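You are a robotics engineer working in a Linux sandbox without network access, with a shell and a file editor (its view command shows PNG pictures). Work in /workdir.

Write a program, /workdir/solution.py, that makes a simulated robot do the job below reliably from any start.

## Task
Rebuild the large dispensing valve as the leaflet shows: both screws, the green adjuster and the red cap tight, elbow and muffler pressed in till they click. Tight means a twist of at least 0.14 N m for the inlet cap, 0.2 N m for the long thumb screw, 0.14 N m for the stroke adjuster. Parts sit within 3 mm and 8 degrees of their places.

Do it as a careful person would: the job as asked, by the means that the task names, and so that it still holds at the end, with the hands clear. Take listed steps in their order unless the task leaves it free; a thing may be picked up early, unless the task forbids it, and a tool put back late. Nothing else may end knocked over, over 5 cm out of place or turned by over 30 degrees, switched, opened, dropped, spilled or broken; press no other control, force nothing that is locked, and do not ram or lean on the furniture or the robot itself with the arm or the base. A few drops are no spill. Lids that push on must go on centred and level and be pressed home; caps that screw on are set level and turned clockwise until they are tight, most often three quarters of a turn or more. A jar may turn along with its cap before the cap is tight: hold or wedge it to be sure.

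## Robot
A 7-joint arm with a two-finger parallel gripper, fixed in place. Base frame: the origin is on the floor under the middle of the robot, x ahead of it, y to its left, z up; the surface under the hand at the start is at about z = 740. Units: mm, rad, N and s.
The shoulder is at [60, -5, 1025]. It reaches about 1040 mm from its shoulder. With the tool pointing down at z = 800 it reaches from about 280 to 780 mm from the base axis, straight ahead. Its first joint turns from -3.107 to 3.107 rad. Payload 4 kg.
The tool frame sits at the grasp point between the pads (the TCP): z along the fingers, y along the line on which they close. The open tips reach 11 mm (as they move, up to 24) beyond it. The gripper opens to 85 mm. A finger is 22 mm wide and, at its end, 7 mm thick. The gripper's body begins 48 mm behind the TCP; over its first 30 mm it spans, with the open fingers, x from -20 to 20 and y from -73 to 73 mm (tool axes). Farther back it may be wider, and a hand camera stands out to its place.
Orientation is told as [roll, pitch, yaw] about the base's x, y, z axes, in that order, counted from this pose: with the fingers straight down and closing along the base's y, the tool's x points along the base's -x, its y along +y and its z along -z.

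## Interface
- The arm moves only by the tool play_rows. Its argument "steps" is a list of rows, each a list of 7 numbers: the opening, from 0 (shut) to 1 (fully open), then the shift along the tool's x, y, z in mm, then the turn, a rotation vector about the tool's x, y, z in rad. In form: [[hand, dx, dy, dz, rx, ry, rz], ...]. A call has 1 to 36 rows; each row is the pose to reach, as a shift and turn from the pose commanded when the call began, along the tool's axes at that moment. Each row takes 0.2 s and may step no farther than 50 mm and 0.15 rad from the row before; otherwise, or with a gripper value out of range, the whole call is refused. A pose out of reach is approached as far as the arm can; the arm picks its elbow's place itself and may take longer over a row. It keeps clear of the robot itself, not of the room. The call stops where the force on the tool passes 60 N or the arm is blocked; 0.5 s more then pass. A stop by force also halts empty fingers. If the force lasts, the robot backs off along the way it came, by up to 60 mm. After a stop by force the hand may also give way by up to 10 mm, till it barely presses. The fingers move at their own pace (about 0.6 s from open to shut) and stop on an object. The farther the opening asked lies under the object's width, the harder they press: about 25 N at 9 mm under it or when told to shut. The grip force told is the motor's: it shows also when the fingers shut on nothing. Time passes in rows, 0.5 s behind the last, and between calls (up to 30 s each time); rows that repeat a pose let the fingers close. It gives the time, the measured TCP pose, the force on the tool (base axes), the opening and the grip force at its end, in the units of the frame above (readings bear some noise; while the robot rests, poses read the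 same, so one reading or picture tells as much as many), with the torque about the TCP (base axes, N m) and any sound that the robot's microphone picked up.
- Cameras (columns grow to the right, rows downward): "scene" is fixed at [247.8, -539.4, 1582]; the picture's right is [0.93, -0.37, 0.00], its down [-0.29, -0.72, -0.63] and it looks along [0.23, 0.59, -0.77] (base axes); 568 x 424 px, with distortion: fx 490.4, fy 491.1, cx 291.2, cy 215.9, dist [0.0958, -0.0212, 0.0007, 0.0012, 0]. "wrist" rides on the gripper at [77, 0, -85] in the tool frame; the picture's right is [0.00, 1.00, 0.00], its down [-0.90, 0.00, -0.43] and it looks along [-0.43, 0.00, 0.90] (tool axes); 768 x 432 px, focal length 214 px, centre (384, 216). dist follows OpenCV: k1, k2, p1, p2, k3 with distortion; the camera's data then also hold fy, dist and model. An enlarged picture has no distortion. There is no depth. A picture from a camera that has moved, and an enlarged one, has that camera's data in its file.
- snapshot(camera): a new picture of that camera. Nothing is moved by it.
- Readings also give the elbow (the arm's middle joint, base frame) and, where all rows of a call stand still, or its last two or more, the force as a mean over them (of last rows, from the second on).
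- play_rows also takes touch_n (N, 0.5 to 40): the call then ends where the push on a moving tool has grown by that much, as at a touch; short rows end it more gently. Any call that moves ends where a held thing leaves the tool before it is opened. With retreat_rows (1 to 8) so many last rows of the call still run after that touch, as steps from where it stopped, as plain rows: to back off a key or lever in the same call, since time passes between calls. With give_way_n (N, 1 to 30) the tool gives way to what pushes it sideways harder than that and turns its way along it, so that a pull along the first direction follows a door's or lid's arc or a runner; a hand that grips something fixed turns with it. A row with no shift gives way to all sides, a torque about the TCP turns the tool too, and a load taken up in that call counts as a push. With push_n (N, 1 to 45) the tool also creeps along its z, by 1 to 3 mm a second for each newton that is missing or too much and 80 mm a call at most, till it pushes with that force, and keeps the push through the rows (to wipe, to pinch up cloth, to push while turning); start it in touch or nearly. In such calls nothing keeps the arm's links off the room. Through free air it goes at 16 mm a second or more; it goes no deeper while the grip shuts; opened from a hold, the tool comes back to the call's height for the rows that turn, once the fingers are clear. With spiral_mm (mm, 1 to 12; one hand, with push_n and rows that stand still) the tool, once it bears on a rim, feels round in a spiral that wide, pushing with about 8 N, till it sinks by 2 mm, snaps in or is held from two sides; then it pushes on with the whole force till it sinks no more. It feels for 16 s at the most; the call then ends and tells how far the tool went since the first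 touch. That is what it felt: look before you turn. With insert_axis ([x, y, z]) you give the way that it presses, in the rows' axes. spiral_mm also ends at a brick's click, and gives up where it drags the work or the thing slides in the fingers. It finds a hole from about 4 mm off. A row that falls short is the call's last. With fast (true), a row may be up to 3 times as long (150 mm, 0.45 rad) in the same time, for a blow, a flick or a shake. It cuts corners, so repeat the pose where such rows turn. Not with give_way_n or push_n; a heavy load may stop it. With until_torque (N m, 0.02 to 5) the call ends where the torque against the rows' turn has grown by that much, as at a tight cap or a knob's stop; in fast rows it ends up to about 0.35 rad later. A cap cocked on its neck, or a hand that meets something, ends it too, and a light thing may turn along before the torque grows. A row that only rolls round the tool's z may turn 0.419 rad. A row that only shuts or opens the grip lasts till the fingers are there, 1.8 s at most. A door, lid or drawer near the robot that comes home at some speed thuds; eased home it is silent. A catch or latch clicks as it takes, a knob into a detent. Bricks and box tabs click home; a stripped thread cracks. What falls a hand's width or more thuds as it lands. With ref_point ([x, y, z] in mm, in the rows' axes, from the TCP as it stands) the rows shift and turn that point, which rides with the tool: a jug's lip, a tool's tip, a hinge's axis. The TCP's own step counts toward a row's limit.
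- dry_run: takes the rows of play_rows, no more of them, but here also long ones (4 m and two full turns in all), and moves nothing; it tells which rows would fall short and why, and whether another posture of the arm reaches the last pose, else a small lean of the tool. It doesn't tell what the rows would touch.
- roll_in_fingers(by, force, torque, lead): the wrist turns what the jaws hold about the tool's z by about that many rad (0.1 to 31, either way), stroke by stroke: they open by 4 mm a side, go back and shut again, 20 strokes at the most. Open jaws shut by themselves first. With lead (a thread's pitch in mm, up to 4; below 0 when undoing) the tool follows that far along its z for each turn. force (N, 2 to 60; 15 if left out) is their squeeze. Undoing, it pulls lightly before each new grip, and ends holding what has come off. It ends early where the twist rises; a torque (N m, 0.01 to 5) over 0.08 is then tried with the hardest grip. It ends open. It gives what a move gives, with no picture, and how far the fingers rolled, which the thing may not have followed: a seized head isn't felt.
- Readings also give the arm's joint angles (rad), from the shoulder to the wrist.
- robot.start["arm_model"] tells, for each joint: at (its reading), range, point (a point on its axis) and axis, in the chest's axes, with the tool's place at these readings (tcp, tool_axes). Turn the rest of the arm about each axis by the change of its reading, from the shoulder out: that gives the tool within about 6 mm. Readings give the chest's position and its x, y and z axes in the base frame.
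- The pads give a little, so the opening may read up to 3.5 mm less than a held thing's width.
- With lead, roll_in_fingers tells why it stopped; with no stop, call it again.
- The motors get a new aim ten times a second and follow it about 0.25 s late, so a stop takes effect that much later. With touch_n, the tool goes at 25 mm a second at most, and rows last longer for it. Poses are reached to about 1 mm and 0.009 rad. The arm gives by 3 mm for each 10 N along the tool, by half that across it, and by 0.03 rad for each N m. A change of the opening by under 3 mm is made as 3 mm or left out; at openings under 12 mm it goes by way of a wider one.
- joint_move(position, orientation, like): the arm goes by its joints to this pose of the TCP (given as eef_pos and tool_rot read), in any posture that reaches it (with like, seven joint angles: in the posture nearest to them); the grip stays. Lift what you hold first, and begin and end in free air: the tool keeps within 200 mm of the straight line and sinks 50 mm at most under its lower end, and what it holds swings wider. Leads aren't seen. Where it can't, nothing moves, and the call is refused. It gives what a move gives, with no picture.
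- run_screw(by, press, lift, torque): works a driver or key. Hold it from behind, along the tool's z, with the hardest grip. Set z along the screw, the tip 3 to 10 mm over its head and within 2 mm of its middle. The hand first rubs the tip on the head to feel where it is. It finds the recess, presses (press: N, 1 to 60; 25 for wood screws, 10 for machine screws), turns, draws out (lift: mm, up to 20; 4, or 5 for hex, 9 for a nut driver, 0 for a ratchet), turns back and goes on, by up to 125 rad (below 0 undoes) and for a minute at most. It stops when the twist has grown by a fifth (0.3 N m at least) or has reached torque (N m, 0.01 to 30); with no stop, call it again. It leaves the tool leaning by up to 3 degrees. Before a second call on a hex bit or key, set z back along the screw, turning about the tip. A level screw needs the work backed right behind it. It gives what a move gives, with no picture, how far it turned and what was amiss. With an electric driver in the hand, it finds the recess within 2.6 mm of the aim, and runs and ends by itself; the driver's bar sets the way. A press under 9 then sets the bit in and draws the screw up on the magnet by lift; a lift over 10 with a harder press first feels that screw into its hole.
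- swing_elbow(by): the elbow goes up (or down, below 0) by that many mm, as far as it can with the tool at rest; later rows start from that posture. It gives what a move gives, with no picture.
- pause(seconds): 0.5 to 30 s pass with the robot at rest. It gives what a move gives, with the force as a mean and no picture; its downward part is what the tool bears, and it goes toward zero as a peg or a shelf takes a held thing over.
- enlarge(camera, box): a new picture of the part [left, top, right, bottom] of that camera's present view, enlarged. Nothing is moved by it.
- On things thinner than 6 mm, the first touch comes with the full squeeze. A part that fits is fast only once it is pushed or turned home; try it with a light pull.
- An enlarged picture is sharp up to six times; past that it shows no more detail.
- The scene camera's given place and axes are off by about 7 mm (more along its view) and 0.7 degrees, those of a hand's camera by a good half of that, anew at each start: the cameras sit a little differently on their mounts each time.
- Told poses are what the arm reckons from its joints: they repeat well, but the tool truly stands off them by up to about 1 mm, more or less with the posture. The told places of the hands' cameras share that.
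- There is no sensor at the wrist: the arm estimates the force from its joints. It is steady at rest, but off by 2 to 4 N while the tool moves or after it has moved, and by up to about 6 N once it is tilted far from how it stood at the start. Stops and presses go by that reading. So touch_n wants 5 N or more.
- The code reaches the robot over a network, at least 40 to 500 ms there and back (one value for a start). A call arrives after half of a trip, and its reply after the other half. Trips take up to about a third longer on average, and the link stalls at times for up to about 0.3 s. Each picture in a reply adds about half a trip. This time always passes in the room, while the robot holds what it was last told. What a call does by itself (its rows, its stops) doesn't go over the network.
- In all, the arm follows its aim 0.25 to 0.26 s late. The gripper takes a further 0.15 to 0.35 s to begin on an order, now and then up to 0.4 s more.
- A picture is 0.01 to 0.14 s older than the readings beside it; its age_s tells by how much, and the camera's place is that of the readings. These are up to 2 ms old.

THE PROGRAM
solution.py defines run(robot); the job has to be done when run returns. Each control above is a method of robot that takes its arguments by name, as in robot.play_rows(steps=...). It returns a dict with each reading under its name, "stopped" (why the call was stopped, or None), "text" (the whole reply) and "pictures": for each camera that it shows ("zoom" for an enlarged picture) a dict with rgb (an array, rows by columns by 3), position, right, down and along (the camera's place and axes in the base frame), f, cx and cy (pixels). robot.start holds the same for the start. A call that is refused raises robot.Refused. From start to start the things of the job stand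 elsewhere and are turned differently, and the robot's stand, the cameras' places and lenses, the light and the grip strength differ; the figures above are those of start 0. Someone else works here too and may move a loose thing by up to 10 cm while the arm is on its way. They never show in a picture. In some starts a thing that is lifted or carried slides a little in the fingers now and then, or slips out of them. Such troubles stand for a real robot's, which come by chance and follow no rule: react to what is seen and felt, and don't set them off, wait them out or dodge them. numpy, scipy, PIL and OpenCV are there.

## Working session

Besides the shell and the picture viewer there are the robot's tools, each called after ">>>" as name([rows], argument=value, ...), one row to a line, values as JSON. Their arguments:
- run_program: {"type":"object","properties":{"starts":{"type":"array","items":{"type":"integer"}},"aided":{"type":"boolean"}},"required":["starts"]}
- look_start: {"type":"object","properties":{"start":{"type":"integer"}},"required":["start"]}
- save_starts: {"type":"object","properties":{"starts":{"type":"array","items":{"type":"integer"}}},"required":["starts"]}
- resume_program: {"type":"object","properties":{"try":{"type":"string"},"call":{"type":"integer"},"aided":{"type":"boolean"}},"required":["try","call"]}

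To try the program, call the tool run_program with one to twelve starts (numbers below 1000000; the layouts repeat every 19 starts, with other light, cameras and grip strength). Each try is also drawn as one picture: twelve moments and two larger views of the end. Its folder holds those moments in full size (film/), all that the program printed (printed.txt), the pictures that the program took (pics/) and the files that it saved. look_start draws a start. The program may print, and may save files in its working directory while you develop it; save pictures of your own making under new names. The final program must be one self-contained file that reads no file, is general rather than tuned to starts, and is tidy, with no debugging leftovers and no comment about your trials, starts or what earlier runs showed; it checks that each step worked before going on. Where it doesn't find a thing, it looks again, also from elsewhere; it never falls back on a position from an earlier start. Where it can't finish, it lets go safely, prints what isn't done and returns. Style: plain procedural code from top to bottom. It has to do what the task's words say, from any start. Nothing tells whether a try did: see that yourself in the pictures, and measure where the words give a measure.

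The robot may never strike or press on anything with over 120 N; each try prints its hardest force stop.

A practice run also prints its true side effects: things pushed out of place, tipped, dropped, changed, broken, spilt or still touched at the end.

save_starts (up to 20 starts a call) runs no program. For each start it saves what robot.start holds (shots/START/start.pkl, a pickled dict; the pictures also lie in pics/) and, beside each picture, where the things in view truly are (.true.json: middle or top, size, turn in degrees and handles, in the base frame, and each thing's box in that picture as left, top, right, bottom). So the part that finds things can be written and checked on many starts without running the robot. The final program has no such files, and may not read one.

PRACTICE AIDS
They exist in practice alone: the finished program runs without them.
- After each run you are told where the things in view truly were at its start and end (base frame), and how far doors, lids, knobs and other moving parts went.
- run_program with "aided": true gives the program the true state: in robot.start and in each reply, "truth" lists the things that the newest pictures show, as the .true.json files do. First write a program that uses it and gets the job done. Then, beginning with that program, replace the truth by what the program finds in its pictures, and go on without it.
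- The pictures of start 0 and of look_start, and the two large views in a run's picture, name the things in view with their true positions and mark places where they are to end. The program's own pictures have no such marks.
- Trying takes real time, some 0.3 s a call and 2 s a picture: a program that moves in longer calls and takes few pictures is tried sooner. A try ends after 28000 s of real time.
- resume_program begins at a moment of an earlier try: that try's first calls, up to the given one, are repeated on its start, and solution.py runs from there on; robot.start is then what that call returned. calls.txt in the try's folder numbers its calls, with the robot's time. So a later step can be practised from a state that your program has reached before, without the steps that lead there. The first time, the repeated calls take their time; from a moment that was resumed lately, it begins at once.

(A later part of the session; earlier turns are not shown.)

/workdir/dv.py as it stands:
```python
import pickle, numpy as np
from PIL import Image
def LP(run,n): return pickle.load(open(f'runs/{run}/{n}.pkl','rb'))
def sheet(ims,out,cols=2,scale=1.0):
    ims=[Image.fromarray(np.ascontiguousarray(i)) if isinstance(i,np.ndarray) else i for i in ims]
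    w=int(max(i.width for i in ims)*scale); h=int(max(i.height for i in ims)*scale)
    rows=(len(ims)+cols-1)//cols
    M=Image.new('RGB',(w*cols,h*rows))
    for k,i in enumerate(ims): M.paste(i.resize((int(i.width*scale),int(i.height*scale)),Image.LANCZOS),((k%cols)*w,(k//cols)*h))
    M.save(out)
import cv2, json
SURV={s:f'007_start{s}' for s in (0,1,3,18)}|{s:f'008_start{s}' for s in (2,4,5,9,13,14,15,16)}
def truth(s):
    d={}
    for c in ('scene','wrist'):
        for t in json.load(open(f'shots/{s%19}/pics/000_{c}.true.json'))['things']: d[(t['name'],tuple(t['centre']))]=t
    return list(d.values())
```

```bash
cd /workdir && grep -v -E "truth |checkpoint|mount|screw in rack|lifted|closed|host |grip |check " runs/030_start126/log.txt | sed 's/np.float64//g' | cut -c1-190
```

```text
[   8] unwound [-0.09, 0.07, -0.09, 1.61, 0.01, 1.46, -0.01] <[400.1, 0.3, 1099.7] [3.1396, 0.0006, -0.0031]> None
[ 110] stock {'piston': 0.27, 'adjuster': 0.17, 'second screw': 0.29} missing []
[ 110] hemmed in []
[ 110] plan strainer pick 14.30 -2.83 0.00 38.30 put valve [567.83, 11.8, 856.62] 1.57 0.00
[ 132] refit strainer [0.64, 0.27] moved [-0.12, -0.47, 0.0]
[ 144] DROP strainer at [5.53, 97.6, 889.7] [([11.0, 112.0, 762.0], 0)]
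[ 144] LOST strainer 28.40 None None
[ 149] on table strainer []
[ 154] on table strainer []
[ 162] on table strainer []
[ 183] perched strainer [([11.0, 112.0, -49.0], (1.0), (0.43)), ([24.0, 109.0, -49.0], (1.0), (0.09)), ([-23.0, 108.0, -58.0], (-0.0), (0.09)), ([-7.0, 108.0, -58.0], (0.03), (0.07))]
[ 198] refit strainer [0.55, 0.24] moved [-0.41, -1.27, -0.0]
[ 198] found again strainer <[578.34, 39.29, 746.54] [0.0, -0.0, -0.0]> 0.43
[ 198] NO PLAN strainer
[ 198] ASIDE packing 21 -1.57 -0.20 45 [593.51, 115.76, 768.0]
[ 232] refit packing [0.62] moved [0.51, -0.11, 0.0]
[ 244] set down [0.19, -0.26, 0.3] [1.6, -1.7, 0.5]
[ 247] NO PLAN strainer
[ 247] ASIDE packing 21 -2.83 0.00 45 [590.0, 115.0, 768.3]
[ 278] refit packing [0.66] moved [0.44, -0.79, 0.0]
[ 287] set down [0.42, -0.45, 0.8] [0.5, -0.9, -0.2]
[ 290] NO PLAN strainer
[ 290] ASIDE packing 21 -2.83 0.00 45 [590.0, 115.0, 768.3]
[ 321] refit packing [0.64] moved [0.3, -0.85, 0.0]
[ 330] set down [0.0, 0.07, 0.4] [0.3, -2.3, -0.6]
[ 332] NO PLAN strainer
[ 332] ASIDE packing 21 -2.83 0.00 45 [590.0, 115.0, 768.3]
[ 363] refit packing [0.66] moved [0.47, -0.57, 0.0]
[ 373] set down [0.19, -0.01, 0.2] [0.1, -1.4, 0.2]
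[ 375] NO PLAN strainer
[ 375] ASIDE packing 21 -2.83 0.00 45 [590.0, 115.0, 768.3]
[ 406] refit packing [0.65] moved [0.46, -0.34, 0.0]
[ 415] set down [0.01, 0.24, 0.6] [0.3, -2.0, -0.5]
[ 418] NO PLAN strainer
[ 418] ASIDE packing 21 -2.83 0.00 45 [590.0, 115.0, 768.3]
[ 449] refit packing [0.66] moved [0.62, -0.14, 0.0]
[ 458] set down [0.34, 0.39, 0.4] [1.3, 0.5, 1.1]
[ 461] NO PLAN strainer
[ 461] ASIDE packing 21 -2.83 0.00 45 [590.0, 115.0, 768.3]
[ 492] refit packing [0.65] moved [0.3, -0.3, 0.0]
[ 501] set down [0.18, 0.04, 0.5] [-0.4, -0.7, 0.9]
[ 503] NO PLAN strainer
[ 503] ASIDE packing 21 -2.83 0.00 45 [590.0, 115.0, 768.3]
[ 534] refit packing [0.67] moved [0.44, -0.48, 0.0]
[ 544] set down [-0.35, -0.3, 0.4] [1.6, 0.6, -1.0]
[ 546] NO PLAN strainer
[ 546] ASIDE packing 21 -2.83 0.00 45 [590.0, 115.0, 768.3]
[ 577] refit packing [0.66] moved [0.97, -0.42, 0.0]
[ 586] set down [0.54, -0.1, 0.3] [-0.4, -0.4, 1.7]
[ 589] NO PLAN strainer
[ 589] ASIDE packing 21 -2.83 0.00 45 [590.0, 115.0, 768.3]
[ 620] refit packing [0.65] moved [0.16, -0.52, 0.0]
[ 629] set down [0.3, -0.09, 0.4] [-0.9, -0.4, -0.4]
[ 631] NO PLAN strainer
[ 631] ASIDE packing 21 -2.83 0.00 45 [590.0, 115.0, 768.3]
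[ 662] refit packing [0.64] moved [0.27, -0.65, 0.0]
[ 672] set down [0.03, 0.16, 0.5] [-0.2, -1.8, 1.2]
[ 674] NO PLAN strainer
[ 674] ASIDE packing 21 -2.83 0.00 45 [590.0, 115.0, 768.3]
[ 705] refit packing [0.66] moved [0.26, -0.49, 0.0]
[ 714] set down [0.0, -0.02, 0.4] [-0.7, -0.6, 0.4]
[ 716] NO PLAN strainer
[ 716] ASIDE packing 21 -2.83 0.00 45 [590.0, 115.0, 768.3]
[ 748] refit packing [0.67] moved [0.18, -0.48, 0.0]
[ 757] set down [-0.24, 0.29, 0.4] [-0.1, -0.9, 2.6]
[ 759] NO PLAN strainer
[ 759] ASIDE packing 21 -2.83 0.00 45 [590.0, 115.0, 768.3]
[ 790] refit packing [0.65] moved [-0.03, -0.64, 0.0]
[ 800] set down [0.07, 0.34, 0.4] [-2.1, -0.6, 1.9]
[ 802] NO PLAN strainer
[ 802] ASIDE packing 21 -2.83 0.00 45 [590.0, 115.0, 768.3]
[ 833] refit packing [0.67] moved [0.195, -0.168, 0.0]
[ 842] set down [0.34, -0.31, 0.7] [-0.3, -0.2, 0.7]
[ 845] SKIP strainer the strainer can't be got into its place [([579.0, 41.0, 762.0], 0, -76.0)]
[ 866] PUSH elbow [-38.97, 22.5, 0.0] -2.09 0.35 [-37.79, 22.05, 1.68] None
[ 872] on table elbow [([437.0, 260.0, 746.0], 0.43), ([439.0, 261.0, 746.0], 0.23), ([438.0, 261.0, 746.0], 0.19), ([437.0, 260.0, 746.0], 0.15), ([437.0, 260.0, 746.0], 0.14)]
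[ 875] refit elbow [0.54] moved [0.3, -0.64, -0.0]
[ 875] found again elbow <[417.62, 244.04, 746.5] [-1.4995, 0.5515, -0.5515]> 0.43
[ 875] plan cap pick 28 -2.83 0.00 52 put valve [567.83, 11.8, 853.93] 1.57 0.00
[ 877] refit cap [0.66, 0.53] moved [1.67, 0.41, 0.0]
[ 889] DROP cap at [-8.77, 155.8, 891.6] [([-17.0, 188.0, 755.0], 0)]
[ 889] LOST cap 42.00 None None
[ 894] on table cap [([551.0, 115.0, 755.0], 0.64), ([552.0, 115.0, 755.0], 0.33), ([549.0, 116.0, 754.0], 0.2), ([555.0, 116.0, 754.0], 0.18), ([553.0, 114.0, 754.0], 0.18), ([550.0, 112.0,
[ 896] refit cap [0.81, 0.52] moved [-0.34, -0.21, 0.0]
[ 896] found again cap <[551.09, 115.28, 740.0] [0.0, 0.0, -0.0]> 0.64
[ 896] plan cap pick 28 -3.46 0.00 52 put valve [567.83, 11.8, 853.93] 1.57 0.00
[ 899] refit cap [0.68, 0.53] moved [0.14, 0.45, 0.0]
[ 914] lowered cap short 0.04 off [0.59, -0.33] [-1.8, -2.1, 6.7] None
[ 929] PUSH muffler [-31.82, 31.82, 0.0] -3.93 0.00 [-31.68, 31.84, -0.02] None
[ 936] on table muffler [([552.0, 237.0, 749.0], 0.53)]
[ 939] refit muffler [0.61] moved [-0.081, -0.18, 0.0]
[ 939] found again muffler <[576.03, 240.67, 748.85] [2.1351, 0.177, -2.1351]> 0.53
[ 939] plan seat pick 21 -2.83 0.00 45 put valve [567.67, -71.2, 838.84] -4.71 0.00
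[ 942] refit seat [0.62, 0.5] moved [0.56, 0.68, 0.0]
[ 953] DROP seat at [-8.27, 82.9, 899.5] [([-16.0, 185.0, 751.0], 90)]
[ 953] LOST seat 34.80 None None
[ 957] on table seat [([552.0, 114.0, 750.0], 0.47), ([552.0, 113.0, 750.0], 0.42), ([552.0, 113.0, 751.0], 0.35), ([553.0, 113.0, 751.0], 0.34), ([556.0, 110.0, 749.0], 0.21), ([553.0, 109.
[ 960] refit seat [0.54] moved [0.12, -0.45, 0.0]
[ 960] found again seat <[552.43, 104.04, 750.5] [-1.209, 1.2093, 1.209]> 0.47
[ 960] plan seat pick 21 1.57 0.65 31 put None [507.45, 162.71, 773.38] -2.79 -0.60
[ 967] refit seat [0.59] moved [-0.83, 0.55, 0.0]
[ 982] set down [-0.05, 0.67, 0.94] [-1.8, -1.3, 1.6]
[ 984] plan seat pick 21 -2.83 0.00 45 put valve [567.67, -71.2, 838.84] -4.71 -0.00
[ 987] refit seat [0.42, 0.54] moved [-1.3, -0.96, 18.0]
[ 989] refit seat [0.59, 0.43] moved [0.155, 0.174, 0.0]
[ 989] found again seat <[498.86, 159.21, 758.0] [-3.0939, -0.5451, 0.0]> 0.47
[ 989] plan seat pick 21 -3.77 0.65 45 put None [510.02, 169.18, 764.5] -2.40 -0.67
[ 995] refit seat [0.65, 0.41] moved [-0.39, -0.3, 0.0]
[1008] set down [0.09, 0.15, 0.2] [-1.4, -1.0, -0.6]
[1011] plan seat pick 21 -2.40 0.00 45 put None [493.66, 162.96, 768.8] -3.58 -0.00
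[1017] refit seat [0.55] moved [3.4, -1.73, 0.0]
[1029] set down [0.13, -0.05, 0.4] [0.1, 0.3, 0.9]
[1032] plan seat pick 21 -3.58 0.50 45 put None [506.82, 166.25, 771.28] -2.40 -0.75
[1035] refit seat [0.62] moved [0.77, -0.03, 0.0]
[1047] set down [0.47, -0.23, 0.51] [-1.2, -2.7, 1.4]
[1049] plan seat pick 21 -2.20 0.00 45 put valve [567.67, -71.2, 838.84] 1.57 -0.00
[1052] refit seat [0.57, 0.45] moved [-0.55, -2.42, 0.0]
[1069] lowered seat short -0.30 off [0.56, 0.31] [1.4, 0.1, -0.5] None
[1072] plan lantern ring pick 21 -2.83 0.00 45 put valve [567.67, -71.2, 838.84] 1.57 0.00
[1076] refit lantern ring [0.59] moved [-0.07, -0.54, 0.0]
[1088] DROP lantern ring at [-27.87, 50.5, 897.4] [([-59.0, 70.0, 751.0], 90)]
[1088] LOST lantern ring 34.50 None None
[1092] on table lantern ring [([509.0, -3.0, 750.0], 0.41), ([509.0, -3.0, 750.0], 0.39), ([509.0, -2.0, 750.0], 0.34), ([508.0, -6.0, 750.0], 0.22), ([508.0, -6.0, 750.0], 0.2), ([509.0, -2
[1095] refit lantern ring [0.51] moved [0.69, -0.13, 0.0]
[1095] found again lantern ring <[516.85, -2.79, 750.5] [-2.22, 0.0031, 2.22]> 0.41
[1095] NO PLAN lantern ring
[1095] ASIDE plate 44 -2.45 0.00 68 [410.0, -95.0, 765.14]
[1120] refit plate [0.69] moved [0.26, -0.46, 0.0]
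[1131] set down [0.64, -0.26, 0.3] [-0.5, -0.9, 2.2]
[1133] NO PLAN lantern ring
[1172] PUSH lantern ring [-50.0, 86.6, 0.0] -4.19 0.65 [-48.72, 86.43, 0.2] None
[1179] on table lantern ring [([462.0, 73.0, 750.0], 0.36), ([462.0, 73.0, 750.0], 0.36), ([459.0, 75.0, 750.0], 0.23), ([459.0, 75.0, 750.0], 0.23), ([463.0, 74.0, 747.0], 0.2)]
[1181] refit lantern ring [0.49] moved [0.53, -0.15, 0.0]
[1181] found again lantern ring <[468.85, 76.79, 750.5] [1.9259, 0.5177, -1.9259]> 0.36
[1181] plan lantern ring pick 21 -2.62 0.00 45 put None [405.15, 58.53, 768.8] -3.77 -0.00
[1188] refit lantern ring [0.02] moved [-1.09, 0.64, -0.0]
[1190] on table lantern ring [([443.0, -8.0, 750.0], 0.36), ([443.0, -8.0, 750.0], 0.36), ([441.0, -9.0, 750.0], 0.18), ([442.0, -8.0, 750.0], 0.17), ([443.0, -1.0, 751.0], 0.13), ([444.0, -
[1193] refit lantern ring [0.54] moved [0.51, -0.26, 0.0]
[1193] found again lantern ring <[450.7, -8.02, 750.5] [-2.2172, 0.0094, 2.2172]> 0.36
[1193] plan lantern ring pick 15 1.56 0.00 39 put None [410.0, 55.0, 768.97] -2.99 0.00
[1201] refit lantern ring [0.63] moved [0.34, 0.33, 0.0]
[1207] LOST lantern ring 11.30 stopped in row 3: the held thing left the tool; the commanded pose is now the measured one None
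[1212] refit lantern ring [0.52] moved [-0.09, -9.03, 0.0]
[1212] found again lantern ring <[450.95, -16.72, 750.5] [2.2171, 0.0097, -2.2171]> 0.36
[1212] plan lantern ring pick 21 -3.13 0.00 45 put None [405.15, 58.53, 768.8] -3.77 -0.00
[1217] refit lantern ring [0.49] moved [-0.174, -0.112, 0.0]
[1228] set down [0.13, -0.29, 0.3] [-1.0, -1.5, -0.1]
[1231] plan lantern ring pick 21 -0.63 -0.35 45 put None [497.01, 154.06, 767.69] -4.39 0.86
[1238] refit lantern ring [0.58] moved [-0.4, -0.73, 0.0]
[1256] set down [0.03, -0.54, 0.69] [0.1, -2.1, 0.1]
[1258] plan lantern ring pick 21 -2.83 0.00 45 put valve [567.67, -71.2, 838.84] 1.57 0.00
[1263] refit lantern ring [0.55] moved [0.48, -2.71, 0.0]
[1279] lowered lantern ring short -0.07 off [0.34, -0.17] [0.8, 0.2, -0.7] None
[1282] plan packing pick 21 -2.83 0.00 45 put valve [567.67, -71.2, 839.84] -4.71 -0.00
[1288] refit packing [0.62] moved [1.11, -0.52, 0.0]
[1302] DROP packing at [0.23, -0.5, 853.7] [([0.0, 0.0, 817.0], 0)]
[1302] LOST packing 34.80 None None
[1317] PUSH piston [-43.47, -11.65, 0.0] -2.88 0.00 [-43.86, -11.61, 0.18] None
[1323] on table piston [([451.0, -196.0, 755.0], 0.3), ([449.0, -201.0, 755.0], 0.19)]
[1327] refit piston [0.33] moved [-0.31, 0.47, 0.0]
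[1327] found again piston <[507.05, -173.18, 754.6] [1.9788, 0.4408, -1.9788]> 0.30
[1327] plan plate pick 44 -3.41 0.00 68 put valve [567.67, -71.2, 837.18] 1.57 -0.00
[1330] refit plate [0.71] moved [1.83, -0.49, 0.0]
[1345] lowered plate short 0.14 off [-0.03, 0.29] [0.3, -0.7, 0.7] None
[1349] plan cylinder pick 44 0.76 0.00 68 put plate [567.67, -71.2, 870.18] 1.57 0.00
[1354] refit cylinder [0.54] moved [-0.184, -0.092, 0.0]
[1366] DROP cylinder at [-27.77, -115.4, 893.5] [([-71.0, -204.0, 767.0], 0)]
[1366] LOST cylinder 57.70 None None
[1371] on table cylinder [([497.0, -277.0, 766.0], 0.32), ([497.0, -277.0, 766.0], 0.32)]
[1375] refit cylinder [0.49] moved [0.21, 0.24, 0.0]
[1375] found again cylinder <[497.24, -276.57, 740.0] [0.0, -0.0, -2.0303]> 0.32
[1375] plan cylinder pick 44 1.11 0.00 68 put plate [567.67, -71.2, 870.18] 1.57 0.00
[1380] refit cylinder [0.57] moved [-0.14, 0.41, 0.0]
[1395] lowered cylinder short 0.39 off [0.19, 0.51] [-0.5, 0.7, -3.6] None
[1399] plan buffer ring pick 28 -1.88 0.00 52 put cylinder [567.67, -71.2, 896.43] 1.57 0.00
[1414] refit buffer ring [0.61] moved [0.59, -0.05, 0.0]
[1427] DROP buffer ring at [22.53, -28.0, 913.8] [([135.0, -26.0, 746.0], 180)]
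[1427] LOST buffer ring 42.30 None None
[1430] on table buffer ring [([704.0, -99.0, 746.0], 0.7)]
[1433] refit buffer ring [0.67] moved [-0.74, 0.09, -0.0]
[1433] found again buffer ring <[703.71, -98.99, 740.0] [-0.0, -0.0, 0.0]> 0.70
[1433] plan buffer ring pick 28 -0.63 0.00 52 put cylinder [567.67, -71.2, 896.43] 1.57 0.00
[1441] refit buffer ring [0.58] moved [-0.12, 0.74, 0.0]
[1460] lowered buffer ring short -0.27 off [-0.062, -0.13] [-0.6, -1.5, -0.5] None
[1464] plan piston pick 14 0.44 -0.65 38 put cylinder [567.67, -56.48, 896.11] 1.57 0.92
[1468] refit piston [0.43] moved [0.13, -0.63, 0.0]
[1482] DROP piston at [-22.67, -21.9, 988.2] [([-33.0, -126.0, 755.0], 90)]
[1482] LOST piston 27.50 None None
[1487] on table piston [([537.0, -212.0, 755.0], 0.3), ([538.0, -216.0, 755.0], 0.15)]
[1491] refit piston [0.5] moved [0.44, 0.02, -0.0]
[1491] found again piston <[527.74, -152.42, 754.6] [1.0859, 1.2832, -1.0859]> 0.30
[1491] plan piston pick 14 -1.40 0.65 38 put cylinder [567.67, -85.91, 896.11] 1.57 -0.92
[1497] refit piston [0.51] moved [0.34, 0.56, 0.0]
[1524] lowered piston short -0.21 off [0.13, -0.23] [0.6, -1.1, 0.3] None
[1529] plan spring pick 19.70 -1.88 0.00 43.70 put cylinder [567.67, -71.2, 896.89] 1.57 0.00
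[1538] refit spring [0.57] moved [0.1, -0.34, 0.0]
[1550] DROP spring at [41.33, 19.9, 936.4] [([72.0, 17.0, 750.0], 90)]
[1550] LOST spring 33.60 None None
[1553] on table spring [([640.0, -56.0, 750.0], 0.22), ([640.0, -56.0, 750.0], 0.22), ([637.0, -54.0, 750.0], 0.21), ([637.0, -54.0, 750.0], 0.18)]
[1556] refit spring [0.33] moved [-0.029, 0.185, 0.0]
[1556] found again spring <[628.0, -50.54, 749.85] [0.3222, 1.5467, -0.3222]> 0.22
[1556] plan spring pick 19.70 -3.55 -0.35 26.70 put None [449.42, -239.58, 771.02] -2.10 0.94
[1560] refit spring [0.55] moved [-0.2, 1.08, -0.0]
[1574] set down [0.29, 0.46, 1.02] [1.4, -2.4, 2.8]
[1577] plan spring pick 19.70 -3.77 0.00 43.70 put cylinder [567.67, -71.2, 896.89] 1.57 -0.00
[1581] refit spring [0.61] moved [-1.47, -1.82, 0.0]
[1597] lowered spring short 0.19 off [0.39, 0.34] [-0.1, -1.3, 0.0] None
[1602] plan cup pick 25.20 -2.51 0.00 49.20 put cylinder [567.67, -71.2, 905.12] 1.57 0.00
[1609] refit cup [0.64, 0.46] moved [0.09, -1.38, 0.0]
[1620] DROP cup at [-32.37, 100.5, 926.4] [([-55.0, 138.0, 745.0], 0)]
[1620] LOST cup 38.90 None None
[1624] on table cup [([513.0, 66.0, 745.0], 0.55), ([513.0, 66.0, 746.0], 0.32), ([512.0, 67.0, 753.0], 0.15), ([516.0, 65.0, 753.0], 0.14), ([511.0, 68.0, 753.0], 0.14), ([512.0, 67.0, 753.
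[1627] refit cup [0.78, 0.45] moved [0.17, -0.6, 0.0]
[1627] found again cup <[513.14, 65.49, 740.0] [-0.0, 0.0, -0.0]> 0.55
[1627] plan cup pick 25.20 -0.94 -0.20 49.20 put None [457.74, 130.9, 767.79] -2.82 -0.20
[1638] refit cup [0.69, 0.41] moved [0.112, 0.047, -0.0]
[1651] set down [0.42, 0.14, 0.8] [-1.1, -0.9, 0.8]
[1653] plan cup pick 25.20 -2.83 0.00 49.20 put cylinder [567.67, -71.2, 905.12] 1.57 0.00
[1655] refit cup [0.69, 0.46] moved [1.25, -1.86, 0.0]
[1670] lowered cup short 0.19 off [0.16, 0.35] [0.4, -2.5, 1.7] None
[1674] plan cover pick 44 -2.26 0.00 68 put cylinder [567.63, -89.2, 898.18] 1.57 -0.00
[1681] refit cover [0.69] moved [-0.43, 0.21, 0.0]
[1689] travel cut stopped in row 4: the held thing left the tool; the commanded pose is now the measured one (245.55243693799412, 2.4382368172318687) [-0.48, 0.77, 0.27, 1.14, -0.19, 1.26, 1
eef_pos: [544.9, -333.6, 920.7]
tool_rot: [-0.002, 0.0, -2.271]
contact_force: [-0.8, -1.2, -2.4]
ft_torque: [0.15, 0.03, -0.06]
gripper_width: 33.9
finger_force: 0.0
joint angles: [-0.476, 0.766, 0.267, 1.136, -0.194, 1.264, 1.602]
elbow: [317.8, -139.0, 1327.0]
joints allow a turn about the tool's z of: [5.061, -1.92]
chest position: [0.2, 0.1, 1024.9]
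chest axes: [[1.0, 0.0, 0.0], [0.0, 1.0, 0.0], [0.0, 0.0, 1.0]]
stopped in row 4: the held thing left the tool; the commanded pose is now the measured one
[1689] LOST cover 33.90 stopped in row 4: the held thing left the tool; the commanded pose is now the measured one None
[1694] refit cover [0.084] moved [3.22, -9.27, -0.0]
[1697] on table cover [([569.0, -338.0, 753.0], 0.58), ([564.0, -345.0, 753.0], 0.14)]
[1702] refit cover [0.56] moved [-0.047, 0.169, 0.0]
[1702] found again cover <[547.94, -369.54, 740.0] [0.0, -0.0, -2.1498]> 0.58
[1702] plan cover pick 44 -2.15 0.00 68 put cylinder [567.63, -89.2, 898.18] 1.57 -0.00
[1708] refit cover [0.69] moved [-0.04, 0.23, 0.0]
[1727] lowered cover short 0.08 off [0.57, 0.05] [-1.0, 0.4, -3.8] None
[1731] plan first screw pick 24.80 -3.46 0.00 48.80 put cover [567.74, -36.2, 933.94] 1.57 0.00
[1736] refit screw [0.35] moved [-0.8, 0.03, -0.0]
[1749] DROP first screw at [0.53, 35.1, 1041.2] [([-385.0, 143.0, 54.0], 85), ([100.0, -291.0, 803.0], 0)]
[1749] LOST first screw 38.90 None thud
[1766] on table screw [([614.0, -132.0, 750.0], 0.15)]
[1769] refit screw [0.153] moved [4.45, 9.11, 0.0]
[1774] on table screw []
[1782] on table screw [([758.0, 60.0, 750.0], (0.26))]
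[1788] refit screw [0.27] moved [-3.11, -9.37, -0.0]
[1788] found again first screw <[754.44, -33.15, 742.85] [-1.0911, 1.1756, 1.1928]> 0.26
[1788] NO PLAN first screw
[1818] refit screw [0.28] moved [-0.15, 1.69, -0.0]
[1818] found again first screw <[754.29, -31.46, 742.85] [-1.0878, 1.1775, 1.1892]> 0.26
[1818] NO PLAN first screw
[1850] refit screw [0.29] moved [-0.095, 0.014, -0.0]
[1850] found again first screw <[754.19, -31.44, 742.85] [-1.0872, 1.1779, 1.1886]> 0.26
[1850] NO PLAN first screw
[1881] refit screw [0.29] moved [-0.07, -1.65, -0.0]
[1881] found again first screw <[754.13, -33.09, 742.85] [-1.0873, 1.1778, 1.1886]> 0.26
[1881] NO PLAN first screw
[1912] refit screw [0.29] moved [0.071, -0.023, -0.0]
[1912] found again first screw <[754.2, -33.12, 742.85] [-1.0873, 1.1778, 1.1887]> 0.26
[1912] NO PLAN first screw
[1943] refit screw [0.27] moved [-0.64, -9.1, 0.0]
[1943] found again first screw <[753.56, -42.21, 742.85] [-1.0871, 1.1779, 1.1884]> 0.26
[1943] NO PLAN first screw
[1974] refit screw [0.29] moved [0.5, 10.68, 0.0]
[1974] found again first screw <[754.07, -31.53, 742.85] [-1.0872, 1.1779, 1.1885]> 0.26
[1974] NO PLAN first screw
[2005] refit screw [0.28] moved [-0.065, -0.054, 0.0]
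[2005] found again first screw <[754.0, -31.58, 742.85] [-1.0874, 1.1777, 1.1888]> 0.26
[2005] NO PLAN first screw
[2036] refit screw [0.28] moved [-0.015, -0.029, 0.0]
[2036] found again first screw <[753.99, -31.61, 742.85] [-1.0872, 1.1779, 1.1885]> 0.26
[2036] NO PLAN first screw
[2067] refit screw [0.26] moved [-0.04, -8.17, 0.0]
[2067] found again first screw <[753.95, -39.78, 742.85] [-1.0873, 1.1778, 1.1886]> 0.26
[2067] NO PLAN first screw
[2092] refit screw [0.26] moved [-0.02, 1.75, 0.0]
[2092] found again first screw <[753.93, -38.04, 742.85] [-1.088, 1.1774, 1.1894]> 0.26
[2092] NO PLAN first screw
[2123] refit screw [0.26] moved [-0.07, 1.82, 0.0]
[2123] found again first screw <[753.86, -36.22, 742.85] [-1.0878, 1.1775, 1.1892]> 0.26
[2123] NO PLAN first screw
[2154] refit screw [0.27] moved [0.5, 8.38, 0.0]
[2154] found again first screw <[754.35, -27.84, 742.85] [-1.0871, 1.1779, 1.1884]> 0.26
[2154] NO PLAN first screw
[2185] refit screw [0.28] moved [-0.64, -10.15, 0.0]
[2185] found again first screw <[753.72, -37.99, 742.85] [-1.0872, 1.1778, 1.1886]> 0.26
[2185] NO PLAN first screw
[2216] refit screw [0.27] moved [0.44, 7.35, 0.0]
[2216] found again first screw <[754.16, -30.63, 742.85] [-1.0873, 1.1778, 1.1887]> 0.26
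[2216] NO PLAN first screw
[2247] refit screw [0.29] moved [-0.5, -11.95, 0.0]
[2247] found again first screw <[753.66, -42.58, 742.85] [-1.087, 1.178, 1.1884]> 0.26
[2247] NO PLAN first screw
[2247] SKIP first screw the first screw can't be got into its place [([183.0, 72.0, 54.0], 85, -148.0)]
[2282] travel cut stopped in row 20: the force on the tool passed its limit at 60 N (the readings are from after the stop); the commanded pose is now the measured one (182.07038503573068, 0.
eef_pos: [290.5, 77.1, 761.1]
tool_rot: [-0.003, 0.008, 1.568]
contact_force: [-0.8, -3.2, 3.8]
ft_torque: [0.19, -0.04, -0.07]
gripper_width: 48.7
finger_force: 0.7
joint angles: [0.415, 0.546, 0.112, 2.522, -0.564, 0.089, -1.33]
elbow: [263.0, 82.9, 1383.9]
joints allow a turn about the tool's z of: [2.618, -6.283]
chest position: [0.2, -0.0, 1024.9]
chest axes: [[1.0, 0.0, 0.0], [0.0, 1.0, 0.0001], [0.0, -0.0001, 1.0]]
stops so far: 1, the hardest at 60 N
stopped in row 20: the force on the tool passed its limit at 60 N (the readings are from after the stop); the commanded pose is now the measured one
[2288] travel cut stopped in row 2: the force on the tool passed its limit at 86 N (the readings are from after the stop); the commanded pose is now the measured one (78.61804469750247, 0.12
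eef_pos: [289.3, 109.1, 647.9]
tool_rot: [-0.002, 0.122, -3.135]
contact_force: [-2.0, -1.4, -1.0]
ft_torque: [0.07, -0.1, -0.06]
gripper_width: 48.7
finger_force: 0.0
joint angles: [0.517, 1.051, 0.01, 2.571, -0.087, -0.59, -0.431]
elbow: [379.8, 175.9, 1234.0]
joints allow a turn about the tool's z of: [0.0, 0.0]
chest position: [0.2, 0.1, 1024.9]
chest axes: [[1.0, 0.0, 0.0], [0.0, 1.0, 0.0], [0.0, 0.0, 1.0]]
stops so far: 2, the hardest at 86 N
stopped in row 2: the force on the tool passed its limit at 86 N (the readings are from after the stop); the commanded pose is now the measured one
[2290] travel cut None (99.29393248586202, 1.5679426747787277) [0.52, 1.04, 0.0, 2.56, -0.11, -0.56, -0.41] <[221.29, 136.89, 581.78] [2.2214, 2.2214, 0.0]> time_s: 2289.5
eef_pos: [290.5, 110.0, 647.7]
tool_rot: [0.005, 0.117, -3.135]
contact_force: [-1.8, -1.6, 1.4]
ft_torque: [0.05, -0.35, -0.19]
gripper_width: 48.7
finger_force: 0.0
joint angles: [0.517, 1.042, 0.005, 2.557, -0.11, -0.559, -0.414]
elbow: [378.1, 174.9, 1237.1]
out of reach, approached as far as the arm can: row 1 (row 1: joint 4 at its end (1 is at the shoulder); short by 39.0 mm and 0.122 rad)
joints allow a turn about the tool's z of: [0.0, 0.0]
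chest position: [0.2, 0.1, 1024.9]
chest axes: [[1.0, 0.0, 0.0], [0.0, 1.0, 0.0], [0.0, 0.0, 1.0]]
stops so far: 2, the hardest at 86 N
[2293] unwound [0.47, 0.79, 0.03, 2.44, -0.1, -0.06, -0.34] <[300.6, 106.9, 699.0] [3.1045, -0.0021, -0.0187]> the arm was blocked; the commanded pose is now the measured one
[2298] travel cut again None (113.13336105500599, 0.05180717550524578) [0.7, 0.83, 0.04, 2.47, 0.41, -0.13, 0.48] <[221.29, 136.89, 581.78] [2.2214, 2.2214, 0.0]> time_s: 2298.1
eef_pos: [246.9, 160.1, 689.5]
tool_rot: [-0.051, -0.009, -1.572]
contact_force: [-0.8, 0.2, -0.3]
ft_torque: [-0.07, -0.09, -0.08]
gripper_width: 48.7
finger_force: 0.1
joint angles: [0.7, 0.829, 0.035, 2.473, 0.412, -0.126, 0.485]
elbow: [301.0, 195.8, 1309.0]
joints allow a turn about the tool's z of: [5.236, -3.491]
chest position: [0.2, 0.1, 1024.9]
chest axes: [[1.0, 0.0, 0.0], [0.0, 1.0, 0.0], [0.0, 0.0, 1.0]]
stops so far: 3, the hardest at 86 N
[2298] plan second screw pick 24.80 -3.77 0.20 48.80 put cover [567.6, -102.6, 933.58] 1.57 0.20
[2305] refit screw [0.43] moved [-1.07, -0.04, 0.0]
[2316] DROP second screw at [32.03, -86.0, 1043.9] [([-385.0, 143.0, 54.0], 85), ([63.0, -239.0, 748.0], 85)]
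[2316] LOST second screw 38.90 None None
[2321] on table screw [([624.0, -336.0, 750.0], 0.43), ([639.0, -279.0, 750.0], 0.28), ([635.0, -295.0, 750.0], 0.19)]
[2324] refit screw [0.42] moved [-0.34, -0.45, -0.0]
[2324] found again second screw <[644.54, -254.97, 742.85] [1.3164, 1.0225, -1.4391]> 0.43
[2324] NO PLAN second screw
[2342] PUSH second screw [-100.0, 0.0, 0.0] -3.14 0.65 [-99.69, 0.46, 0.28] None
[2348] on table screw [([597.0, -329.0, 750.0], 0.44), ([610.0, -278.0, 750.0], 0.2)]
[2351] refit screw [0.38] moved [-0.52, -0.76, 0.0]
[2351] found again second screw <[617.85, -248.15, 742.85] [1.3177, 1.0215, -1.4405]> 0.44
[2351] plan second screw pick 24.80 -1.82 0.50 48.80 put cover [556.95, -116.84, 925.9] 0.79 -0.98
[2357] refit screw [0.49] moved [0.88, 1.07, 0.0]
[2386] lowered second screw short 0.36 off [0.66, 1.43] [2.2, -0.4, -0.4] None
[2391] plan adjuster pick 28.20 -2.12 0.65 52.20 put cover [567.67, -82.38, 950.29] -4.71 -0.68
[2400] refit adjuster [0.46] moved [-3.55, 3.05, -0.0]
[2416] DROP adjuster at [6.93, 2.2, 973.0] [([171.0, 182.0, 751.0], 76)]
[2416] LOST adjuster 42.90 None None
[2421] on table adjuster [([736.0, 116.0, 753.0], (0.17))]
[2425] refit adjuster [0.48] moved [0.095, 0.172, 0.0]
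[2425] found again adjuster <[747.75, 86.05, 744.66] [-1.2631, 0.8575, 1.6177]> 0.17
[2425] plan adjuster pick 28.20 -4.33 0.80 35.20 put cover [567.67, -80.17, 951.8] 1.57 -0.53
[2430] refit adjuster [0.53] moved [-0.86, -0.01, -0.0]
[2447] lowered adjuster short 0.57 off [-0.04, -0.28] [-2.0, -1.1, 6.4] None
[2452] plan elbow pick 25.40 -2.28 -0.65 49.40 put cover [573.69, -162.85, 923.11] -1.57 0.92
[2461] refit elbow [0.39] moved [-0.68, 0.03, 0.0]
[2476] DROP elbow at [6.53, -92.1, 950.6] [([167.0, -51.0, 746.0], 90)]
[2476] LOST elbow 39.10 None None
[2500] on table elbow [([732.0, -118.0, 746.0], 0.38), ([722.0, -119.0, 746.0], 0.14)]
[2503] refit elbow [0.56] moved [-0.12, 0.4, 0.0]
[2503] found again elbow <[730.24, -143.04, 746.5] [-1.5695, -0.076, 0.076]> 0.38
[2503] plan elbow pick 37 -3.04 0.35 44 put None [446.55, -273.15, 767.74] -3.36 0.35
[2511] refit elbow [0.57] moved [0.05, -0.88, -0.0]
[2516] WAY OUT elbow [-17.5, 30.31, 0.0]
[2527] set down [0.31, -0.36, 0.4] [-0.7, -1.1, 1.1]
[2529] plan elbow pick 25.40 1.36 0.65 32.40 put cover [573.69, -162.85, 923.11] 1.57 -0.92
[2533] refit elbow [0.57] moved [1.32, -0.05, 0.0]
[2549] lowered elbow short 0.28 off [0.172, 0.11] [-0.1, -1.9, 3.7] None
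[2563] press elbow [0.57, -1.7, -2.75] [-5.9, -0.7, 17.7] None snap
[2566] plan muffler pick 17.10 -2.98 0.00 41.10 put None [489.31, 194.24, 767.28] -3.52 -0.00
[2574] refit muffler [0.61] moved [0.126, -0.085, 0.0]
[2585] set down [0.52, -0.02, 0.6] [-0.7, -0.9, -2.0]
[2588] plan muffler pick 17.10 -0.38 -0.65 41.10 put cover [553.86, -184.81, 929.08] -2.36 0.92
[2595] refit muffler [0.54] moved [0.04, -2.83, -0.0]
[2610] DROP muffler at [-3.47, -45.0, 1015.4] []
[2610] LOST muffler 31.60 None None
[2614] on table muffler []
[2619] on table muffler []
[2628] on table muffler []
```

```bash
cd /workdir; ls runs/030_start119/ | grep -E "cylinder.*jpg"; python3 - <<'EOF'
from dv import *
import glob
fs=sorted(glob.glob('runs/030_start119/*refit_cylinder.jpg'))[1:]+sorted(glob.glob('runs/030_start119/*skip_cyl*.jpg'))[:2]+sorted(glob.glob('runs/030_start126/*refit_strainer.jpg'))[1:2]+sorted(glob.glob('runs/030_start126/*valve_strainer.jpg'))[2:3]
sheet([cv2.imread(f)[...,::-1] for f in fs],'v/a.png',3,.6)
EOF
```

```text
o077_refit_cylinder.jpg
o078_look_for_cylinder.jpg
o079_refit_cylinder.jpg
o080_refit_cylinder.jpg
o081_look_for_cylinder.jpg
o082_look_for_cylinder.jpg
o083_look_for_cylinder.jpg
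o084_valve_cylinder.jpg
o085_valve_cylinder.jpg
o086_valve_cylinder.jpg
o087_valve_cylinder.jpg
o089_skip_cylinder.jpg
o090_skip_cylinder.jpg
o091_skip_cylinder.jpg
```

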